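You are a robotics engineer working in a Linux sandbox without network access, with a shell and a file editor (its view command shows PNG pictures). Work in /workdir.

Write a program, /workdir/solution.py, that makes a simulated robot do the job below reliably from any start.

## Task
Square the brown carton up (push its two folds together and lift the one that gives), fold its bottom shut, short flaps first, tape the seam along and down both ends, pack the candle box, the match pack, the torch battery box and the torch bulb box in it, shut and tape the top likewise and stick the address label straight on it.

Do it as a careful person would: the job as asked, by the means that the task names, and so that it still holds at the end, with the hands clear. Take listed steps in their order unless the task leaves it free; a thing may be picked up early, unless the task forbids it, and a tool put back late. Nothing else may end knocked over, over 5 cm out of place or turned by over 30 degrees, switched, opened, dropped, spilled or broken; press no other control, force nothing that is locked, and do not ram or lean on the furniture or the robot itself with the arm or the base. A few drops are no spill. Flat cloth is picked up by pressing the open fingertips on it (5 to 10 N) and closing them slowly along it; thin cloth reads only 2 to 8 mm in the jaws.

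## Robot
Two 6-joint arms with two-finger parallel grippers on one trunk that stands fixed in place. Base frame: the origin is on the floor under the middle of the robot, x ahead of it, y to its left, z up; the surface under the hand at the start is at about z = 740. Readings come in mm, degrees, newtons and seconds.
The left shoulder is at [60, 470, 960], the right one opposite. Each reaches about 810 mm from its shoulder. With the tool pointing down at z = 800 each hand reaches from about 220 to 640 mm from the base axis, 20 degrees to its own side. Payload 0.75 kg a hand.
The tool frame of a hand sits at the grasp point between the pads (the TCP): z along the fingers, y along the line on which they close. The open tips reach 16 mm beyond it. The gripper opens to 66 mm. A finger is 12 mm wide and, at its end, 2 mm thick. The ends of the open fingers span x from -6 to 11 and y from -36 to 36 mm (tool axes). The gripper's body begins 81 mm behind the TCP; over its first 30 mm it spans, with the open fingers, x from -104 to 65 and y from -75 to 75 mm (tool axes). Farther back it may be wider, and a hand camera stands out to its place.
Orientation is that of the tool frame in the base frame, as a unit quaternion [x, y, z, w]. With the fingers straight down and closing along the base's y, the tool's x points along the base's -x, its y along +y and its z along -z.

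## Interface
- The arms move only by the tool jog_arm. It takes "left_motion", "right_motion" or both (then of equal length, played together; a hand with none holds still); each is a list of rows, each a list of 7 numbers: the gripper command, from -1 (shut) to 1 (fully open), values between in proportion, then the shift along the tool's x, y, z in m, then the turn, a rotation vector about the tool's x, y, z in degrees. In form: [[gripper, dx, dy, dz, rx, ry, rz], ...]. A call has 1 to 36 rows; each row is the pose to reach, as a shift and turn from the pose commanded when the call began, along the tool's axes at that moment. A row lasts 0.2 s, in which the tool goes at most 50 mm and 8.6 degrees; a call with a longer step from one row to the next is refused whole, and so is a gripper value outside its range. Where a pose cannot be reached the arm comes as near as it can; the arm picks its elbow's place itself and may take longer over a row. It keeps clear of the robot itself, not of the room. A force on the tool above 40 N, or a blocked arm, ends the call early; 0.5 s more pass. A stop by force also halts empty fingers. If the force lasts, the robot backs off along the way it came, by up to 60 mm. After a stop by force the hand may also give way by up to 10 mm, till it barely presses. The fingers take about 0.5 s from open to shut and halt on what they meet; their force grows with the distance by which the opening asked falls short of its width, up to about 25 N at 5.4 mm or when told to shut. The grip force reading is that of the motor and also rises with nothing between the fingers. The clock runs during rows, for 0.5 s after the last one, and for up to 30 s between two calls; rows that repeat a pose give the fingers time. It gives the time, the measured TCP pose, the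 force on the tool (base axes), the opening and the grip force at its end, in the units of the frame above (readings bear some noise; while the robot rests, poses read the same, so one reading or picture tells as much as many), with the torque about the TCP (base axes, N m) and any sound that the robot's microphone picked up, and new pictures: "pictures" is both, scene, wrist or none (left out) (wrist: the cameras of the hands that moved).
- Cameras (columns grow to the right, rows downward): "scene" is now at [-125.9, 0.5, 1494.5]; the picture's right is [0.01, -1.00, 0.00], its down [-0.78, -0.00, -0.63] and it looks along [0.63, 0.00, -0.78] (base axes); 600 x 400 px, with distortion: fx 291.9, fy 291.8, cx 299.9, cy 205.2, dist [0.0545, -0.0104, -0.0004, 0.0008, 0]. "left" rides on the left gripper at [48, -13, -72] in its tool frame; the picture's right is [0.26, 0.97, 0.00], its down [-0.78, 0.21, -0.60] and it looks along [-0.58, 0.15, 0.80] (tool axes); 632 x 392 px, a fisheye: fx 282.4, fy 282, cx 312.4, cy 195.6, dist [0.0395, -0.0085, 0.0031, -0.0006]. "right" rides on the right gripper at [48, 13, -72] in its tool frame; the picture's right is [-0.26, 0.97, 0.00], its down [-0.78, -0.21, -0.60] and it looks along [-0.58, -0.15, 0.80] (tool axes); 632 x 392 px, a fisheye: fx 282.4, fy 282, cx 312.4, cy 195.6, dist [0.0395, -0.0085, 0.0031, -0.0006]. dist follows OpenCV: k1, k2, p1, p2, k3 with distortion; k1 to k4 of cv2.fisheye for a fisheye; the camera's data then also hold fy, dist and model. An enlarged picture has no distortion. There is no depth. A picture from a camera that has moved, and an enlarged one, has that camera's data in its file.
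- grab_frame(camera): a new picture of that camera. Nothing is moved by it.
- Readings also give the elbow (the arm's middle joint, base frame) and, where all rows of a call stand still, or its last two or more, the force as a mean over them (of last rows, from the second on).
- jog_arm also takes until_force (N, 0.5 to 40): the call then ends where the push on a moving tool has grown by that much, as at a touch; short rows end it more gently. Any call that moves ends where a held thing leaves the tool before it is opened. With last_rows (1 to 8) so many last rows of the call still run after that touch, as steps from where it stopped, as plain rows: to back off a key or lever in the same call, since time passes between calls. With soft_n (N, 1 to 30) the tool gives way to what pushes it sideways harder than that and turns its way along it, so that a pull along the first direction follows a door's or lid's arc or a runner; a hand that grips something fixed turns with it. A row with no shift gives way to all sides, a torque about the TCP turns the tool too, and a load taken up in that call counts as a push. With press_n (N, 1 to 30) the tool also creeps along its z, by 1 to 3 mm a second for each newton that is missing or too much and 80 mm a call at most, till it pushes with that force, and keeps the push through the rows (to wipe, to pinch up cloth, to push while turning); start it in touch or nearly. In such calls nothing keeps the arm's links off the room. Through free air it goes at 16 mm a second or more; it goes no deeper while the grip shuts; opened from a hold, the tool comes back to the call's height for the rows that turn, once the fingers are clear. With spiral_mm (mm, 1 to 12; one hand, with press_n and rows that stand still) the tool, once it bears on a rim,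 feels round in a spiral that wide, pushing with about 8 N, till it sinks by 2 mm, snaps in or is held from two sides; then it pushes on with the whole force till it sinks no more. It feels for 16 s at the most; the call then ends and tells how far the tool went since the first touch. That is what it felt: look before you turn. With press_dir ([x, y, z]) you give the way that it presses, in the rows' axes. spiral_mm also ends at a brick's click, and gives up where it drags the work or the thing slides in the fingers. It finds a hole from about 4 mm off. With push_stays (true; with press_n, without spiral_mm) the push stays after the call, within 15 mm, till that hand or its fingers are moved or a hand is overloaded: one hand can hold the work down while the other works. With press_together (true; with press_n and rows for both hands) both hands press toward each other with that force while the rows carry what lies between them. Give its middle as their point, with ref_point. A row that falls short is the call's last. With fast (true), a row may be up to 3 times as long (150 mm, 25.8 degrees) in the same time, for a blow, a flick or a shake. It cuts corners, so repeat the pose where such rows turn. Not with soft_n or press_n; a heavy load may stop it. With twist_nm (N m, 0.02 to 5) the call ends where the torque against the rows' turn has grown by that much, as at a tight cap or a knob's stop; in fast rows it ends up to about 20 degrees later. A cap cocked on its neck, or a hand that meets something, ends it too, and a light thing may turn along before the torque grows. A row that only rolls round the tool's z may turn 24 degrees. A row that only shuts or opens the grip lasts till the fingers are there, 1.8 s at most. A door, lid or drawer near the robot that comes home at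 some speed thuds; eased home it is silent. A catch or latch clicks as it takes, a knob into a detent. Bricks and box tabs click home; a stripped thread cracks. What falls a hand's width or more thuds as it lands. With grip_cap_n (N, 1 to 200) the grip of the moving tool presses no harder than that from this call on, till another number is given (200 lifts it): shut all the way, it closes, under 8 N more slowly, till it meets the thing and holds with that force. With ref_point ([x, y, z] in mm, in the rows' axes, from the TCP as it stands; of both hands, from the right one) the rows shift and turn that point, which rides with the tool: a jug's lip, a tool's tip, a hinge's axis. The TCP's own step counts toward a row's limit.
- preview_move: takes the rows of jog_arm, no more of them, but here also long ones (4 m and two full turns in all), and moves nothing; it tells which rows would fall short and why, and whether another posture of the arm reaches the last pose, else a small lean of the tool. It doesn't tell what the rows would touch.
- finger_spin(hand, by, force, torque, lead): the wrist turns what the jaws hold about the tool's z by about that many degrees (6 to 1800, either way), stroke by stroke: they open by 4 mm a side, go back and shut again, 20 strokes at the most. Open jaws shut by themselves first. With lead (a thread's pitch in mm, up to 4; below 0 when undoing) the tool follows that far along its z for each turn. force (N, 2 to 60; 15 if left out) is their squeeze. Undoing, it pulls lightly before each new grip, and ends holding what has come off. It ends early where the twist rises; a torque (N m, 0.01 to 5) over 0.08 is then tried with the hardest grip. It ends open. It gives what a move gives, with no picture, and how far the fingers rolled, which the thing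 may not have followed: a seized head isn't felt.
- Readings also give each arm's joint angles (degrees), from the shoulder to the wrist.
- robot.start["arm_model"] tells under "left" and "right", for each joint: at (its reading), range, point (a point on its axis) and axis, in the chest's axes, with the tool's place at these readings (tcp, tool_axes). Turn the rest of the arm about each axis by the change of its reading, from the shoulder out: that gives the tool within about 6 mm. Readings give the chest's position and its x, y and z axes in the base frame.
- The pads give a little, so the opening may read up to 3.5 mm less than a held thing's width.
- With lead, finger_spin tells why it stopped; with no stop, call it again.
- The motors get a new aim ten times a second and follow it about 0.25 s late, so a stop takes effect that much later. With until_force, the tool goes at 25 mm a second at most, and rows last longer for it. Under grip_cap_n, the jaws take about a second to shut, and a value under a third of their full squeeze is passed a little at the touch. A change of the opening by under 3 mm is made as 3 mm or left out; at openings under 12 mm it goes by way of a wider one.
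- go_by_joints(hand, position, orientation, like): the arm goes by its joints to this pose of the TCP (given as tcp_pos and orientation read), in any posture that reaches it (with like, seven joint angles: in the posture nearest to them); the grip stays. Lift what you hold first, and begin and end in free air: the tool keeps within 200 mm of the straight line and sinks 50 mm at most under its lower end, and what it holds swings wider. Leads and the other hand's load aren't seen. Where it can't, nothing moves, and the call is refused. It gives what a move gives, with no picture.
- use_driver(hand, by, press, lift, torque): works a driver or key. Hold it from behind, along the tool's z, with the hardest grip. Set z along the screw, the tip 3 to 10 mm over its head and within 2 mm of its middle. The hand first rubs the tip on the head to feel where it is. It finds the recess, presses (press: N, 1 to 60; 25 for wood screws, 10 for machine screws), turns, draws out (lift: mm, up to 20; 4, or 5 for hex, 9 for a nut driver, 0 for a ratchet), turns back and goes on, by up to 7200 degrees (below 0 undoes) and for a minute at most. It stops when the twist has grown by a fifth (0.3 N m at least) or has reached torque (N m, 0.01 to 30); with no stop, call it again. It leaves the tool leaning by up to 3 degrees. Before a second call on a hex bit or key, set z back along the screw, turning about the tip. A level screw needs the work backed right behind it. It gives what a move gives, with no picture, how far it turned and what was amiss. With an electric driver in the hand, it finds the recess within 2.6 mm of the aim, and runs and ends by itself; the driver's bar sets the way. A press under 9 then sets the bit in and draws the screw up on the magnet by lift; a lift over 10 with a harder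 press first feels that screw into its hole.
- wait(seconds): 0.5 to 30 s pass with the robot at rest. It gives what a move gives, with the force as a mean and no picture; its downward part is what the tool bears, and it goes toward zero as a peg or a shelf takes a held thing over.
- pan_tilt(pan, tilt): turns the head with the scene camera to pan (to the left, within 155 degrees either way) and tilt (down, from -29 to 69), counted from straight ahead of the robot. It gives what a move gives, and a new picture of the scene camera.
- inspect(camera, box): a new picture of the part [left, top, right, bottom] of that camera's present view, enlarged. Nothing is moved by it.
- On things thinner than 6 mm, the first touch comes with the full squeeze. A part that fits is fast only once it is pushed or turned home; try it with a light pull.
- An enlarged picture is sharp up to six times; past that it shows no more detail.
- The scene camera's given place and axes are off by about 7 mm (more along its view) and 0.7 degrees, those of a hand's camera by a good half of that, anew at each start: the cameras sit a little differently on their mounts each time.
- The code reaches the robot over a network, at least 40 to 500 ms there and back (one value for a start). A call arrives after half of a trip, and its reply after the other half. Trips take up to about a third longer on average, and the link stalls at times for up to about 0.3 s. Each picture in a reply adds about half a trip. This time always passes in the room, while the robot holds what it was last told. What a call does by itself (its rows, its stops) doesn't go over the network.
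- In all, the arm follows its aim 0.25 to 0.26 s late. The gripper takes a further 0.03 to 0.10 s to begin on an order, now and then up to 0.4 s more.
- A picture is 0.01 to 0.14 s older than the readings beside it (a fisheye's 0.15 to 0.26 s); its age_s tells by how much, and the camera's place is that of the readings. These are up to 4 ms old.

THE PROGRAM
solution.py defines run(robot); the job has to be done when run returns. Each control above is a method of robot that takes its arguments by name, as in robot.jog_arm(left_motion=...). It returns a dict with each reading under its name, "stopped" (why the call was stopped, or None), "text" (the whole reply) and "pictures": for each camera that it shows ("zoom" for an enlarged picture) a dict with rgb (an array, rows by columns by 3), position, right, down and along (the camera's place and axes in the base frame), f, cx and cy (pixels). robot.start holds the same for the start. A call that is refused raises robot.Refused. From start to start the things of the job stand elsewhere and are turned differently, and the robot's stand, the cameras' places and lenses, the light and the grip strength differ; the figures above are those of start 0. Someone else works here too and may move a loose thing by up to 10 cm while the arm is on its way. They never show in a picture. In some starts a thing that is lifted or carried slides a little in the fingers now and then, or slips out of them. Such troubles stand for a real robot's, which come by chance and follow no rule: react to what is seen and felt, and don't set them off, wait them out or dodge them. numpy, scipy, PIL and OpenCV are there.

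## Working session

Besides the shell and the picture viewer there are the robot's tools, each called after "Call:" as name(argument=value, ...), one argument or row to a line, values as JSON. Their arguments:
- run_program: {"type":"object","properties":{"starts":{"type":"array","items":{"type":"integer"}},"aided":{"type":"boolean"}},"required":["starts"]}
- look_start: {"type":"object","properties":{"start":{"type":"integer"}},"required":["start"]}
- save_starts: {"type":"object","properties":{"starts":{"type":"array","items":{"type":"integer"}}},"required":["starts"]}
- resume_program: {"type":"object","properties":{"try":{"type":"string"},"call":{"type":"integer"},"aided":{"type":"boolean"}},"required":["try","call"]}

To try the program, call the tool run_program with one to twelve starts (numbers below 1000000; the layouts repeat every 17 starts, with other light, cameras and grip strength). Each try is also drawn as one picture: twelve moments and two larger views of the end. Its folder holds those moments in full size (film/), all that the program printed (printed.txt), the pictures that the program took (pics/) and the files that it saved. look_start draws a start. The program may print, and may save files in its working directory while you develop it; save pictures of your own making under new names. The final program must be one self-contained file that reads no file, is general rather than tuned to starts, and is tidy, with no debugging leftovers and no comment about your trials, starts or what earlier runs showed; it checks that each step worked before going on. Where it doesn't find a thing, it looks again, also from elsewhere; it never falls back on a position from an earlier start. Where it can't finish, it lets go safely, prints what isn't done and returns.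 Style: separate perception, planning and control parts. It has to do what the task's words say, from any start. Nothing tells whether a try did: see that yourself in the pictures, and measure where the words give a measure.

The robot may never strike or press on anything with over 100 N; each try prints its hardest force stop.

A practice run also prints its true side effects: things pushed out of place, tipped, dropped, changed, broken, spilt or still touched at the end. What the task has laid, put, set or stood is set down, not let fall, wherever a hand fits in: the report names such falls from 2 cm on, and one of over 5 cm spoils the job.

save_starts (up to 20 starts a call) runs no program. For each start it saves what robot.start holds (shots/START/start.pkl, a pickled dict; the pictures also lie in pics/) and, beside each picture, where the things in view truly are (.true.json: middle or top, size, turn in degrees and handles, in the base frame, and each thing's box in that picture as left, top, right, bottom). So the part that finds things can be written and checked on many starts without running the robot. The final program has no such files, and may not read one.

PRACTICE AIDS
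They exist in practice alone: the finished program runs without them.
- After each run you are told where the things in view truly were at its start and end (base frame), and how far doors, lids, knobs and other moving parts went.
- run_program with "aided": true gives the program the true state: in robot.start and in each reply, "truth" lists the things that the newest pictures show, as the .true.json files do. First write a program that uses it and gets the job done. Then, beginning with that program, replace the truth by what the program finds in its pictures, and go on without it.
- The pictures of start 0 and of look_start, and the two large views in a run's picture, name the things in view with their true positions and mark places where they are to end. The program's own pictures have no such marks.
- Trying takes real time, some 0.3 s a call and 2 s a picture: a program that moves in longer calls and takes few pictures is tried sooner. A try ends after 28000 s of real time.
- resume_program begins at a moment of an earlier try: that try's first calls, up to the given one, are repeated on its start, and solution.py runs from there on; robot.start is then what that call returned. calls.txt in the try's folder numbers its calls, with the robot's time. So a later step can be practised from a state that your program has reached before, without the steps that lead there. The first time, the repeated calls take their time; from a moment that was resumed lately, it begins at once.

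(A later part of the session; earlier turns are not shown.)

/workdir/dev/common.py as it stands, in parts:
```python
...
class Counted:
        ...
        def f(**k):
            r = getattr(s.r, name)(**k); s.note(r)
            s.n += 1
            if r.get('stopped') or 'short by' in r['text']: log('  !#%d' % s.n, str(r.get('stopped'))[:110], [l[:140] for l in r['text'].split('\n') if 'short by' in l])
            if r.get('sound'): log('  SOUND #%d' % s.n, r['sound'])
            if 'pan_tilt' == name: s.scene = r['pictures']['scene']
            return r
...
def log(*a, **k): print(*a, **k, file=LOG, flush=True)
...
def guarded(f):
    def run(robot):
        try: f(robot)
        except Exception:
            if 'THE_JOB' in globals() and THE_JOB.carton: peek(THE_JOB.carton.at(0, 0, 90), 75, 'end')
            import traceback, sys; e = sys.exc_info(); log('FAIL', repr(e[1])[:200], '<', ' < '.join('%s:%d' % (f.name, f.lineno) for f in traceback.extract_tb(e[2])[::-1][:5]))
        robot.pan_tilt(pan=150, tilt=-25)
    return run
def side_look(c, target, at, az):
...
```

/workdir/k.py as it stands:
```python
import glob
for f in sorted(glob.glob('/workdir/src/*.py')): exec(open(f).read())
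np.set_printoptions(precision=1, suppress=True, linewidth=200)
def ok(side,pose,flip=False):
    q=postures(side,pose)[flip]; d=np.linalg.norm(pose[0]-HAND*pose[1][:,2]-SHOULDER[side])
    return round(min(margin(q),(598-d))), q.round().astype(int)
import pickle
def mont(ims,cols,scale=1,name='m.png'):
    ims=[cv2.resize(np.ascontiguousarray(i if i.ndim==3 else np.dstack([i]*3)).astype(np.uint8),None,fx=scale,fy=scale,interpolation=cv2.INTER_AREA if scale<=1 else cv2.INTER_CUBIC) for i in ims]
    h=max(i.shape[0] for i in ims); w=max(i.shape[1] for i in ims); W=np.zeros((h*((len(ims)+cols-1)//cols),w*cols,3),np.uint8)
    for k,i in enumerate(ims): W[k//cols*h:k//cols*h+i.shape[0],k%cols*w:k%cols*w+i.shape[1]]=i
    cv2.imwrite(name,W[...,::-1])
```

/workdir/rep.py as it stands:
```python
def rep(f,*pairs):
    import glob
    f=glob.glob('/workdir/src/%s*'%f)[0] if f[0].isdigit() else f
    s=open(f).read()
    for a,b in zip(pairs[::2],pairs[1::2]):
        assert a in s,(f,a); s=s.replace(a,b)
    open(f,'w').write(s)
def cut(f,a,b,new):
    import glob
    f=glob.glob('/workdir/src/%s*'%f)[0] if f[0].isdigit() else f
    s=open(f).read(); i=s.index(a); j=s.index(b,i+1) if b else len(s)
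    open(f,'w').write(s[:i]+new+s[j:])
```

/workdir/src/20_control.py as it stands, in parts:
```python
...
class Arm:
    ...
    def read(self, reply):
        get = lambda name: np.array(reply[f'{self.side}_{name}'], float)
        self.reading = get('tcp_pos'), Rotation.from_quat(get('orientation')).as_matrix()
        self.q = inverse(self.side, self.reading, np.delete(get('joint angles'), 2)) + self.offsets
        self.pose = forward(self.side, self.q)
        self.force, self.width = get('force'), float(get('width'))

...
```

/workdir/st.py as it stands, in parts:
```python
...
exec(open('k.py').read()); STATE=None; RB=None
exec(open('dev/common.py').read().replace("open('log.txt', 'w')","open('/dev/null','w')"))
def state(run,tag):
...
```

Call:
run_program(
  starts=[7,2,10,11],
  aided=true,
)

```text
start 7: the program ran to its end; ended at 1456 s after 730 calls; force stops 1, the hardest at 45 N; side effects: gp carton back top is still touched; gp carton front top is still touched; picture: runs/100_start7/film.png
truly, at the start (base frame, mm): brown carton middle [330.0, -265.0, 742.0], turned -90.0 degrees; candle box middle [289.0, 45.0, 758.0], turned -2.0 degrees; brown carton inside top [285.0, -265.0, 823.0], turned -90.0 degrees; match pack middle [525.0, -58.0, 755.0], turned 92.0 degrees; torch battery box middle [397.0, 58.0, 755.0], turned -83.0 degrees; torch bulb box middle [463.0, 220.0, 757.0], turned -5.0 degrees; address label middle [541.0, 89.0, 815.0], turned -95.0 degrees; brown carton left wall middle [330.0, -230.0, 748.0], turned to 2.0 degrees (shut 90.0, open 0.0); brown carton left top flap middle [417.0, -231.0, 748.0], turned to 0.0 degrees (shut 90.0, open 0.0); brown carton left bottom flap middle [243.0,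 -230.0, 748.0], turned to 0.0 degrees (shut 90.0, open 0.0); brown carton front top flap middle [421.0, -266.0, 742.0], turned to 0.0 degrees (shut 90.0, open 0.0); brown carton front bottom flap middle [238.0, -265.0, 742.0], turned to 0.0 degrees (shut 90.0, open 0.0); label feeder middle [566.0, 87.0, 777.0], turned -95.0 degrees; brown carton back wall middle [328.0, -425.0, 751.0], turned to 178.0 degrees (shut 90.0, open 0.0); brown carton back top flap middle [420.0, -426.0, 751.0], turned to 0.0 degrees (shut 90.0, open 0.0); brown carton back bottom flap middle [237.0, -425.0, 751.0], turned to 0.0 degrees (shut 90.0, open 0.0)
truly, at the end (base frame, mm): brown carton middle [436.0, -114.0, 793.0], turned -43.0 degrees; candle box middle [398.0, -194.0, 764.0], turned -43.0 degrees; brown carton inside top [380.0, -174.0, 748.0], turned -43.0 degrees; match pack middle [365.0, -208.0, 796.0], turned 133.0 degrees; torch battery box middle [409.0, -150.0, 797.0], turned -41.0 degrees; torch bulb box middle [359.0, -149.0, 764.0], turned -48.0 degrees; address label middle [541.0, 89.0, 815.0], turned -95.0 degrees; brown carton back top flap middle [341.0, -224.0, 879.0], turned to 27.9 degrees (shut 90.0, open 0.0); brown carton front top flap middle [435.0, -114.0, 884.0], turned to 0.4 degrees (shut 90.0, open 0.0); brown carton left top flap middle [327.0, -122.0, 846.0], turned to 80.9 degrees (shut 90.0, open 0.0); brown carton back wall middle [328.0, -238.0, 792.0], turned to 92.4 degrees (shut 90.0, open 0.0); brown carton right top flap middle [436.0, -229.0, 838.0], turned to 92.1 degrees (shut 90.0, open 0.0); brown carton left wall middle [297.0, -96.0, 793.0], turned to 87.6 degrees (shut 90.0, open 0.0); brown carton back bottom flap middle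 [356.0, -208.0, 742.0], turned to 89.9 degrees (shut 90.0, open 0.0); brown carton right wall middle [467.0, -256.0, 792.0], turned to 87.6 degrees (shut 90.0, open 0.0); brown carton front bottom flap middle [408.0, -144.0, 742.0], turned to 89.9 degrees (shut 90.0, open 0.0)
truly, parts that move: brown carton left wall turns from 90 (shut) to 0 (open) degrees: 2 at the start, 2 to 135 on the way, 87.6 at the end; brown carton left top flap turns from 90 (shut) to 0 (open) degrees: 0 at the start, -0.1 to 135 on the way, 80.9 at the end; brown carton left bottom flap turns from 90 (shut) to 0 (open) degrees: 0 at the start, 0 to 156.3 on the way, 89.7 at the end; brown carton front top flap turns from 90 (shut) to 0 (open) degrees: 0 at the start, -48.5 to 11.8 on the way, 0.4 at the end; brown carton front bottom flap turns from 90 (shut) to 0 (open) degrees: 0 at the start, -4.3 to 90.3 on the way, 89.9 at the end; brown carton back wall turns from 90 (shut) to 0 (open) degrees: 178 at the start, 45 to 178 on the way, 92.4 at the end; brown carton back top flap turns from 90 (shut) to 0 (open) degrees: 0 at the start, -52.5 to 29.5 on the way, 27.9 at the end; brown carton back bottom flap turns from 90 (shut) to 0 (open) degrees: 0 at the start, -7.8 to 90.5 on the way, 89.9 at the end

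start 2: the program ran to its end; ended at 1191 s after 614 calls; force stops 0; side effects: gp carton right is still touched; gp carton back is still touched; gp carton right top is still touched; picture: runs/100_start2/film.png
truly, at the start (base frame, mm): brown carton middle [360.0, -188.0, 742.0], turned -84.0 degrees; candle box middle [331.0, 35.0, 758.0], turned -82.0 degrees; brown carton inside top [316.0, -192.0, 823.0], turned -84.0 degrees; match pack middle [423.0, 274.0, 755.0], turned 151.0 degrees; torch battery box middle [394.0, 131.0, 755.0], turned -91.0 degrees; torch bulb box middle [554.0, -69.0, 757.0], turned -68.0 degrees; address label middle [573.0, 160.0, 815.0], turned -67.0 degrees; brown carton back wall middle [377.0, -347.0, 751.0], turned to 178.0 degrees (shut 90.0, open 0.0); brown carton back bottom flap middle [286.0, -356.0, 751.0], turned to 0.0 degrees (shut 90.0, open 0.0); brown carton left wall middle [357.0, -153.0, 748.0], turned to 2.0 degrees (shut 90.0, open 0.0); brown carton back top flap middle [467.0, -338.0, 751.0], turned to 0.0 degrees (shut 90.0, open 0.0); brown carton front bottom flap middle [270.0, -197.0, 742.0], turned to 0.0 degrees (shut 90.0, open 0.0); brown carton left bottom flap middle [270.0, -162.0, 748.0], turned to 0.0 degrees (shut 90.0, open 0.0); brown carton front top flap middle [451.0, -178.0, 742.0], turned to 0.0 degrees (shut 90.0, open 0.0); brown carton left top flap middle [444.0, -144.0, 748.0], turned to 0.0 degrees (shut 90.0, open 0.0); label feeder middle [596.0, 170.0, 777.0], turned -67.0 degrees
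truly, at the end (base frame, mm): brown carton middle [374.0, -176.0, 792.0], turned -50.0 degrees; candle box middle [328.0, -250.0, 764.0], turned -49.0 degrees; brown carton inside top [312.0, -229.0, 748.0], turned -50.0 degrees; match pack middle [291.0, -254.0, 799.0], turned 132.0 degrees; torch battery box middle [352.0, -202.0, 799.0], turned -50.0 degrees; torch bulb box middle [300.0, -215.0, 764.0], turned -139.0 degrees; address label middle [573.0, 160.0, 815.0], turned -67.0 degrees; brown carton right top flap middle [377.0, -305.0, 802.0], turned to 155.8 degrees (shut 90.0, open 0.0); brown carton left top flap middle [237.0, -141.0, 880.0], turned to 1.5 degrees (shut 90.0, open 0.0); brown carton right wall middle [388.0, -318.0, 792.0], turned to 89.9 degrees (shut 90.0, open 0.0); brown carton right bottom flap middle [361.0, -287.0, 746.0], turned to 89.9 degrees (shut 90.0, open 0.0); brown carton left wall middle [236.0, -140.0, 792.0], turned to 89.9 degrees (shut 90.0, open 0.0); brown carton front bottom flap middle [343.0, -202.0, 742.0], turned to 90.2 degrees (shut 90.0, open 0.0); brown carton front top flap middle [393.0, -160.0, 876.0], turned to -36.9 degrees (shut 90.0, open 0.0); brown carton back bottom flap middle [281.0, -256.0, 742.0], turned to 90.2 degrees (shut 90.0, open 0.0); brown carton back wall middle [250.0, -282.0, 792.0], turned to 90.1 degrees (shut 90.0, open 0.0)
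truly, parts that move: brown carton back wall turns from 90 (shut) to 0 (open) degrees: 178 at the start, 45 to 178 on the way, 90.1 at the end; brown carton back bottom flap turns from 90 (shut) to 0 (open) degrees: 0 at the start, -9.3 to 90.8 on the way, 90.2 at the end; brown carton left wall turns from 90 (shut) to 0 (open) degrees: 2 at the start, 2 to 135 on the way, 89.9 at the end; brown carton back top flap turns from 90 (shut) to 0 (open) degrees: 0 at the start, -56.5 to 8 on the way, -30.9 at the end; brown carton front bottom flap turns from 90 (shut) to 0 (open) degrees: 0 at the start, -4.4 to 90.8 on the way, 90.2 at the end; brown carton left bottom flap turns from 90 (shut) to 0 (open) degrees: 0 at the start, 0 to 158.4 on the way, 90.5 at the end; brown carton front top flap turns from 90 (shut) to 0 (open) degrees: 0 at the start, -54.2 to 11.1 on the way, -36.9 at the end; brown carton left top flap turns from 90 (shut) to 0 (open) degrees: 0 at the start, 0 to 3.1 on the way, 1.5 at the end

start 10: the program ran to its end; ended at 323 s after 200 calls; force stops 0; side effects: gp carton right is still touched; gp carton left bottom is still touched; gp carton right bottom is still touched; picture: runs/100_start10/film.png
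truly, at the start (base frame, mm): brown carton middle [394.0, -195.0, 742.0], turned -96.0 degrees; candle box middle [416.0, 52.0, 758.0], turned -49.0 degrees; brown carton inside top [349.0, -190.0, 823.0], turned -96.0 degrees; match pack middle [328.0, 184.0, 755.0], turned 82.0 degrees; torch battery box middle [498.0, 296.0, 755.0], turned -171.0 degrees; torch bulb box middle [551.0, 32.0, 757.0], turned 94.0 degrees; address label middle [558.0, 154.0, 815.0], turned -82.0 degrees; brown carton left bottom flap middle [311.0, -151.0, 748.0], turned to 0.0 degrees (shut 90.0, open 0.0); brown carton front bottom flap middle [303.0, -185.0, 742.0], turned to 0.0 degrees (shut 90.0, open 0.0); brown carton left wall middle [398.0, -160.0, 748.0], turned to 2.0 degrees (shut 90.0, open 0.0); label feeder middle [584.0, 158.0, 777.0], turned -82.0 degrees; brown carton left top flap middle [484.0, -170.0, 748.0], turned to 0.0 degrees (shut 90.0, open 0.0); brown carton back bottom flap middle [285.0, -344.0, 751.0], turned to 0.0 degrees (shut 90.0, open 0.0); brown carton front top flap middle [484.0, -205.0, 742.0], turned to 0.0 degrees (shut 90.0, open 0.0); brown carton back wall middle [376.0, -354.0, 751.0], turned to 178.0 degrees (shut 90.0, open 0.0)
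truly, at the end (base frame, mm): brown carton middle [302.0, -276.0, 873.0], turned -37.0 degrees; candle box middle [325.0, 378.0, 758.0], turned 100.0 degrees; brown carton inside top [350.0, -211.0, 917.0], turned -37.0 degrees; match pack middle [328.0, 184.0, 755.0], turned 82.0 degrees; torch battery box middle [498.0, 296.0, 755.0], turned -171.0 degrees; torch bulb box middle [551.0, 32.0, 757.0], turned 94.0 degrees; address label middle [558.0, 154.0, 815.0], turned -82.0 degrees; brown carton left bottom flap middle [288.0, -166.0, 900.0], turned to 116.4 degrees (shut 90.0, open 0.0); brown carton right bottom flap middle [433.0, -272.0, 885.0], turned to 154.2 degrees (shut 90.0, open 0.0); brown carton right wall middle [447.0, -283.0, 875.0], turned to 87.3 degrees (shut 90.0, open 0.0); brown carton left wall middle [261.0, -143.0, 871.0], turned to 87.3 degrees (shut 90.0, open 0.0); brown carton back wall middle [406.0, -150.0, 873.0], turned to 92.7 degrees (shut 90.0, open 0.0); brown carton back bottom flap middle [405.0, -149.0, 965.0], turned to -1.4 degrees (shut 90.0, open 0.0); brown carton right top flap middle [448.0, -284.0, 787.0], turned to -0.0 degrees (shut 90.0, open 0.0); brown carton left top flap middle [262.0, -143.0, 784.0], turned to 0.0 degrees (shut 90.0, open 0.0); brown carton front bottom flap middle [300.0, -276.0, 964.0], turned to -1.3 degrees (shut 90.0, open 0.0)
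truly, parts that move: brown carton left bottom flap turns from 90 (shut) to 0 (open) degrees: 0 at the start, 0 to 116.5 on the way, 116.4 at the end; brown carton front bottom flap turns from 90 (shut) to 0 (open) degrees: 0 at the start, -5.5 to 0 on the way, -1.3 at the end; brown carton left wall turns from 90 (shut) to 0 (open) degrees: 2 at the start, 2 to 135 on the way, 87.3 at the end; brown carton left top flap turns from 90 (shut) to 0 (open) degrees: 0 at the start, 0 to 0 on the way, 0 at the end; brown carton back bottom flap turns from 90 (shut) to 0 (open) degrees: 0 at the start, -7.3 to 0 on the way, -1.4 at the end; brown carton front top flap turns from 90 (shut) to 0 (open) degrees: 0 at the start, 0 to 1.3 on the way, 1.3 at the end; brown carton back wall turns from 90 (shut) to 0 (open) degrees: 178 at the start, 45 to 178 on the way, 92.7 at the end; brown carton back top flap turns from 90 (shut) to 0 (open) degrees: 0 at the start, 0 to 2.9 on the way, 2.9 at the end

start 11: the program ran to its end; ended at 891 s after 523 calls; force stops 0; side effects: gp carton is still touched; gp carton front top is still touched; gp carton right is still touched; gp carton right top is still touched; picture: runs/100_start11/film.png
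truly, at the start (base frame, mm): brown carton middle [311.0, -217.0, 742.0], turned -70.0 degrees; candle box middle [426.0, 0.0, 758.0], turned -2.0 degrees; brown carton inside top [269.0, -232.0, 823.0], turned -70.0 degrees; match pack middle [312.0, 136.0, 755.0], turned 105.0 degrees; torch battery box middle [340.0, 227.0, 755.0], turned 75.0 degrees; torch bulb box middle [577.0, -56.0, 757.0], turned 115.0 degrees; address label middle [440.0, 162.0, 815.0], turned -94.0 degrees; brown carton back top flap middle [451.0, -337.0, 751.0], turned to 0.0 degrees (shut 90.0, open 0.0); brown carton back wall middle [365.0, -367.0, 751.0], turned to 178.0 degrees (shut 90.0, open 0.0); brown carton back bottom flap middle [279.0, -398.0, 751.0], turned to 0.0 degrees (shut 90.0, open 0.0); red tape gun middle [462.0, -585.0, 769.0], turned 13.0 degrees; brown carton front top flap middle [397.0, -186.0, 742.0], turned to 0.0 degrees (shut 90.0, open 0.0); brown carton left top flap middle [382.0, -154.0, 748.0], turned to 0.0 degrees (shut 90.0, open 0.0); brown carton left wall middle [300.0, -184.0, 748.0], turned to 2.0 degrees (shut 90.0, open 0.0); brown carton front bottom flap middle [225.0, -247.0, 742.0], turned to 0.0 degrees (shut 90.0, open 0.0); label feeder middle [466.0, 160.0, 777.0], turned -94.0 degrees
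truly, at the end (base frame, mm): brown carton middle [251.0, -180.0, 874.0], turned -48.0 degrees; candle box middle [430.0, 317.0, 758.0], turned 68.0 degrees; brown carton inside top [311.0, -125.0, 918.0], turned -48.0 degrees; match pack middle [286.0, 321.0, 755.0], turned -95.0 degrees; torch battery box middle [340.0, 227.0, 755.0], turned 75.0 degrees; torch bulb box middle [275.0, 79.0, 757.0], turned 158.0 degrees; address label middle [440.0, 162.0, 815.0], turned -94.0 degrees; brown carton right top flap middle [384.0, -206.0, 790.0], turned to 16.9 degrees (shut 90.0, open 0.0); brown carton left bottom flap middle [261.0, -69.0, 917.0], turned to 92.8 degrees (shut 90.0, open 0.0); brown carton front top flap middle [252.0, -182.0, 782.0], turned to -0.4 degrees (shut 90.0, open 0.0); brown carton left wall middle [235.0, -39.0, 871.0], turned to 89.3 degrees (shut 90.0, open 0.0); brown carton right wall middle [390.0, -214.0, 876.0], turned to 89.3 degrees (shut 90.0, open 0.0); brown carton back bottom flap middle [343.0, -99.0, 924.0], turned to 90.4 degrees (shut 90.0, open 0.0); brown carton front bottom flap middle [281.0, -152.0, 924.0], turned to 90.4 degrees (shut 90.0, open 0.0); brown carton right bottom flap middle [363.0, -182.0, 918.0], turned to 95.5 degrees (shut 90.0, open 0.0); brown carton back top flap middle [375.0, -74.0, 782.0], turned to 0.6 degrees (shut 90.0, open 0.0)
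truly, parts that move: brown carton back top flap turns from 90 (shut) to 0 (open) degrees: 0 at the start, 0 to 8.5 on the way, 0.6 at the end; brown carton back wall turns from 90 (shut) to 0 (open) degrees: 178 at the start, 45 to 178 on the way, 90.7 at the end; brown carton back bottom flap turns from 90 (shut) to 0 (open) degrees: 0 at the start, -10.1 to 90.6 on the way, 90.4 at the end; brown carton front top flap turns from 90 (shut) to 0 (open) degrees: 0 at the start, -2.8 to 14.8 on the way, -0.4 at the end; brown carton left top flap turns from 90 (shut) to 0 (open) degrees: 0 at the start, 0 to 0 on the way, -0 at the end; brown carton left wall turns from 90 (shut) to 0 (open) degrees: 2 at the start, 2 to 135 on the way, 89.3 at the end; brown carton front bottom flap turns from 90 (shut) to 0 (open) degrees: 0 at the start, -6 to 90.6 on the way, 90.4 at the end; brown carton left bottom flap turns from 90 (shut) to 0 (open) degrees: 0 at the start, 0 to 156.2 on the way, 92.8 at the end
```

```bash
cd /workdir; python3 - <<'E'
from rep import *
rep('dev/common.py',"        robot.pan_tilt(pan=150, tilt=-25)\n","")
E
cat > f.sh <<'E'
#!/bin/bash
# f.sh RUN_START [N] [W]: tail of a log without the noise
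cd /workdir; sed -E 's/(gun \([^)]*\) y[-0-9]* t0|[bf]bf=9[01]|[br]w=[0-9]+);? ?//g; s/np.float64//g; s/[]['"'"']//g' runs/$1/log.txt | tail -${2:-14} | cut -c1-${3:-170}
E
chmod +x f.sh; for s in 7 2 10 11; do echo "--- $s"; ./f.sh 100_start$s $([ $s = 7 ] && echo 22 || echo 12); done; python3 - <<'E'
exec(open('k.py').read())
mont([cv2.imread(sorted(glob.glob('runs/100_start%d/s*.jpg'%s))[-1])[...,::-1] for s in (7,2,10,11)],2,1)
E
```

```text
--- 7
   (114,48,5) 262 ((-6,1,-7), 0) carton (372,-189,792) y-57 t90 fbf=89 ftf=-29 lbf=89 ltf=130 lw=87 rbf=89 rtf=152
   (85,48,10) 177 ((3,-2,1), 0) btf=-25 carton (372,-189,792) y-57 t90 fbf=89 ftf=-29 lbf=89 ltf=74 lw=87 rbf=89 rtf=152
   (50,50,60) 177 ((2,0,0), -1) bbf=89 carton (372,-189,792) y-57 t90 fbf=89 ftf=-29 ltf=69 lw=87 rbf=89 rtf=152
   #684 see carton (303,-237,-56,-1,70,88,-27,-32,0) q1.00 0.01 | bbf=89; btf=-25; carton (372,-189,792) y-57 t90; fbf=89; ftf=-29; ltf=69; rbf=89; rtf=152; 
   #688 see carton (303,-237,-56,-1,70,88,-27,-33,0) q1.00 0.01 | bbf=89; btf=-25; carton (372,-189,792) y-57 t90; fbf=89; ftf=-29; lbf=89; ltf=69; lw=87; rtf=92
#691 crease r p(273,-146,826) e(0,1,1) F(1,2,6) w65.9
#694 crease r p(268,-138,825) e(7,-6,0) F(0,-8,5) w35.8
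   #695  bbf=89; btf=-25; carton (372,-188,792) y-57 t90; fbf=89; ftf=-29; lbf=89; ltf=135; lw=87; rtf=92
== fold_short_flaps2 @697
   #700 see carton (303,-235,-57,-2,88,88,-27,-32,0) q1.00 0.01 | btf=-25; carton (372,-188,792) y-57 t90; fbf=89; ftf=-29; lbf=89; ltf=78; lw=87; rtf=92; 
#706 pinch l p(376,-125,896) e(3,-1,-5) F(0,-1,4) w2.6
   #713 see carton (351,-191,-43,-1,88,88,-26,-4,0) q1.00 0.01 | bbf=89; btf=-25; carton (406,-129,792) y-43 t90; fbf=89; ftf=-2; lbf=89; ltf=78; lw=87; rtf=92
   (-32,68,6) 330 ((1,-2,-1), -2), ((3,10,-2), -5) bbf=89 btf=-25 carton (419,-122,793) y-43 t90 fbf=89 ftf=-2 lbf=89 ltf=78 lw=87 rtf=92
   (-14,68,6) 324 ((-1,4,2), 0), ((0,2,0), -4) bbf=89 btf=-15 carton (413,-124,794) y-42 t91 fbf=89 lbf=89 ltf=78 lw=87 rtf=92
   (10,68,6) 300 ((-1,2,2), 5), ((0,0,1), -1) bbf=89 btf=5 carton (413,-124,795) y-41 t91 fbf=89 lbf=89 ltf=78 lw=87 rtf=92
   (25,66,6) 282 ((1,-1,-2), 4), ((0,0,0), 0) bbf=89 btf=17 carton (412,-124,795) y-41 t91 fbf=89 lbf=89 ltf=78 lw=87 rtf=92
   (40,62,6) 282 ((1,1,1), 9), ((3,8,-1), -2) bbf=89 btf=25 carton (420,-121,793) y-42 t90 fbf=89 ltf=78 lw=87 rtf=92
   (55,58,6) 287 ((3,4,13), 25), ((6,18,-2), -3) bbf=89 btf=27 carton (428,-115,793) y-42 t90 fbf=89 ltf=79 lw=87 rtf=92
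   (55,58,6) 368 ((3,6,9), 28), ((8,20,-2), 6) bbf=89 btf=29 carton (430,-116,793) y-43 t90 fbf=89 ltf=80 lw=87 rtf=92
  !#728 stopped in row 3 (right hand): the force on the tool passed its limit at 45 N (the readings are from after the 
   #729 end bbf=89; btf=28; carton (436,-114,793) y-43 t90; fbf=89; ftf=0; ltf=80; lw=87; rtf=92; 
FAIL Failed(a move was cut short: stopped in row 3 (right hand): the force on the tool passed its limit at 45 N (the readings are from after the stop); the commanded pose
--- 2
   (20,68,5) 230 ((0,1,3), -2), ((1,1,-1), 0) btf=-30 carton (377,-177,793) y-50 t90 ftf=-36 lbf=91 ltf=3 lw=89 rbf=90 rtf=20
   (40,66,5) 237 ((-2,2,1), 7), ((1,1,0), 0) btf=-30 carton (377,-177,792) y-50 t90 ftf=-36 lbf=91 ltf=3 lw=89 rbf=90 rtf=42
   (60,60,5) 233 ((-4,1,2), 8), ((1,2,-1), 0) btf=-30 carton (377,-177,792) y-50 t90 ftf=-36 lbf=90 ltf=2 lw=89 rbf=90 rtf=62
   (80,52,5) 226 ((-3,1,-1), 8), ((-1,0,-2), -2) btf=-30 carton (377,-177,792) y-50 t90 ftf=-36 lbf=90 lw=89 rbf=90 rtf=82
   #602 see carton (312,-228,-49,0,-3,80,-34,-37,0) q1.00 0.01 | btf=-30; carton (377,-177,792) y-50 t90; ftf=-36; ltf=1; lw=89; rbf=90; rtf=83; 
#603 crease r p(388,-277,828) e(0,4,2) F(2,0,7) w65.9
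  !#606 stopped in row 2 (right hand): the held thing left the tool; the commanded pose is now the measured one 
#606 crease r p(401,-292,827) e(0,0,0) F(-1,0,-3) w18.2
   #607  carton (374,-176,792) y-50 t90; ftf=-36; ltf=1; lw=89; rbf=90; rtf=155; 
   #608 see carton (309,-226,-49,1,-3,88,-34,-37,0) q1.00 0.01 | carton (374,-176,792) y-50 t90; ftf=-36; ltf=1; lw=89; rbf=90; rtf=155; 
   #613 end carton (374,-176,792) y-50 t90; ftf=-36; ltf=1; lw=89; rbf=90; rtf=155; 
FAIL Failed(an arm stayed 17 mm off its place (None)) < reach:324 < fold_short_flaps:1729 < play:2155 < run:2170 < run:2117
--- 10
  !#181 stopped in row 2 (right hand): the held thing left the tool; the commanded pose is now the measured one 
#181 crease r p(459,-251,907) e(0,0,0) F(-1,0,0) w19.1
   #182  bbf=-1; btf=0; carton (300,-264,873) y-41 t90; lbf=1; lw=86; rbf=154; 
   #183 see carton (359,-203,-40,2,-4,88,-2,-2,2) q0.99 0.07 | bbf=-1; btf=0; carton (300,-264,873) y-41 t90; lbf=1; lw=86; rbf=154; 
   (20,68,5) 230 ((0,1,1), -1) carton (301,-276,872) y-38 t88 lbf=13 lw=84 rbf=154
   (40,66,5) 229 ((-2,-4,-1), 0) carton (302,-280,871) y-37 t88 lbf=30 lw=84 rbf=154
   (60,60,5) 237 ((1,0,4), 4) carton (302,-279,873) y-37 t90 fbf=-2 lbf=48 lw=84 rbf=154
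   (80,52,5) 265 ((4,2,12), 15) carton (302,-280,873) y-37 t90 fbf=-4 lbf=62 lw=85 rbf=153
   (80,52,5) 373 ((4,4,5), 15) carton (303,-278,873) y-38 t90 fbf=-5 lbf=71 lw=86 rbf=153
  !#198 stopped in row 3 (right hand): the held thing left the tool; the commanded pose is now the measured one 
   #199 end bbf=-1; carton (302,-276,873) y-37 t90; fbf=-1; lbf=116; lw=87; rbf=154; 
FAIL Failed(a move was cut short: stopped in row 3 (right hand): the held thing left the tool; the commanded pose is now the measured one) < go:330 < track:358 < push_fla
--- 11
      press 8 6.9 (231,-132,926) (-1,-1,4) (0,1,9)
#510 lean 20 l p(224,-118,934) e(-2,1,0) F(2,-5,23) w0.0
   #511 see carton (310,-140,-46,1,88,88,90,90,1) q0.99 0.01 | carton (256,-196,871) y-46 t90; ftf=0; lbf=93; lw=89; rbf=95; 
#514 in r p(327,-277,767) e(5,-7,-3) F(12,-2,-7) w32.9 | l p(224,-118,934) e(-2,1,0) F(0,-4,23) w0.0
carton (256,-196,871) y-46 t90 lbf=93 lw=89 rbf=95
#516 in r p(325,-274,771) e(9,-13,0) F(12,-7,-6) w32.9 | l p(224,-118,934) e(-2,1,0) F(1,-5,24) w0.0
carton (254,-194,873) y-46 t90 lbf=93 lw=89 rbf=95
#518 pinch r p(324,-274,771) e(9,-12,0) F(11,-8,1) w2.8
   #519 see carton (310,-138,-46,1,88,88,90,90,0) q0.99 0.01 | carton (254,-194,873) y-46 t90; ftf=0; lbf=93; lw=89; rbf=95; 
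  !#521 None left hand out of reach, approached as far as the arm can: row 5 (row 5: joint 4, 6 at its end (1 is at the shoulder); short by 17.0 mm and 0
   #522 end btf=0; carton (251,-180,874) y-48 t90; ftf=0; lbf=93; lw=89; rbf=95; 
FAIL Failed(a move was cut short: out of reach) < go:330 < let_go:1528 < pinch_corner:1557 < lay_over:1568 < turn_over:1581
```

View /workdir/m.png

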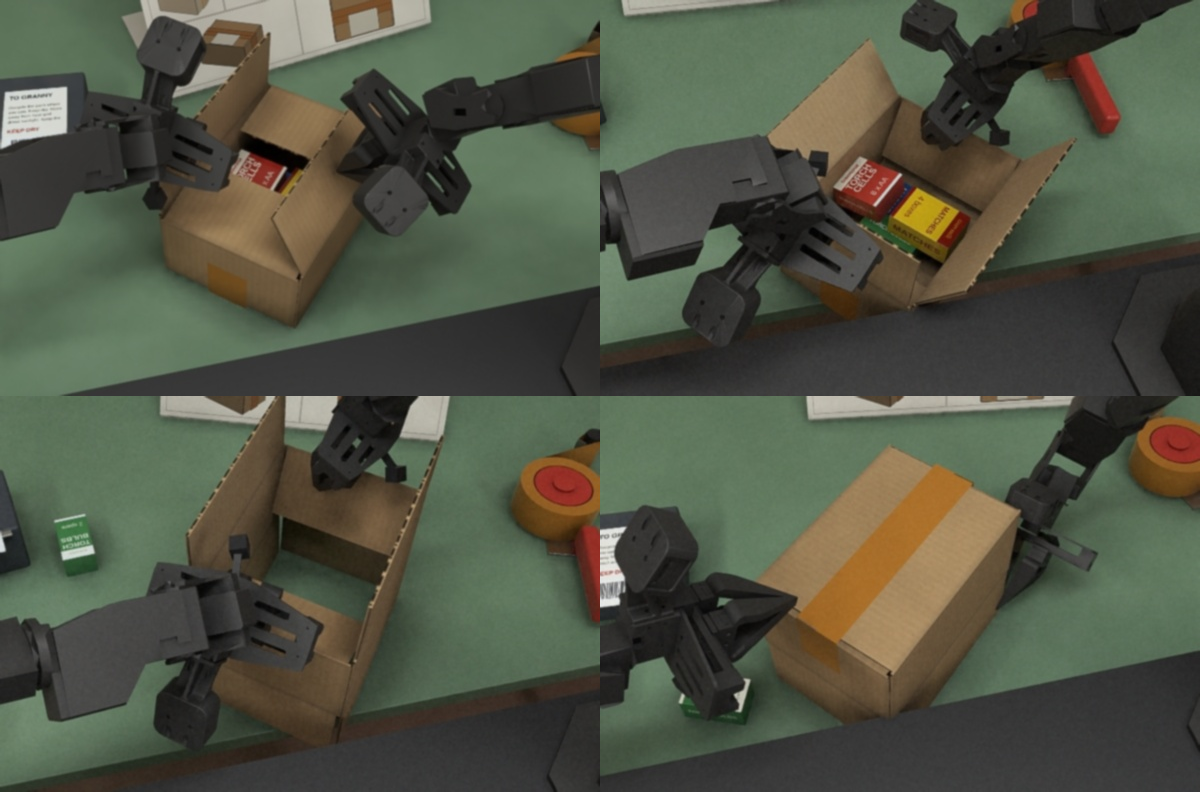

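```bash
cd /workdir && wc -l src/*.py dev/*.py
```

```text
    76 src/00_base.py
    76 src/10_arm.py
   253 src/20_control.py
    98 src/30_things.py
   168 src/32_fit.py
    58 src/33_calibrate.py
   161 src/34_models.py
    98 src/35_eyes.py
   164 src/38_plan.py
   192 src/39_boxes.py
   119 src/40_square.py
   119 src/41_turn.py
   201 src/42_flaps.py
    93 src/45_tape.py
    97 src/50_gun.py
    78 src/55_label.py
    19 dev/a1.py
    24 dev/a2.py
    14 dev/a3.py
    33 dev/c1.py
   115 dev/common.py
    19 dev/d1.py
    22 dev/e1.py
     2 dev/m.py
  2299 total
```

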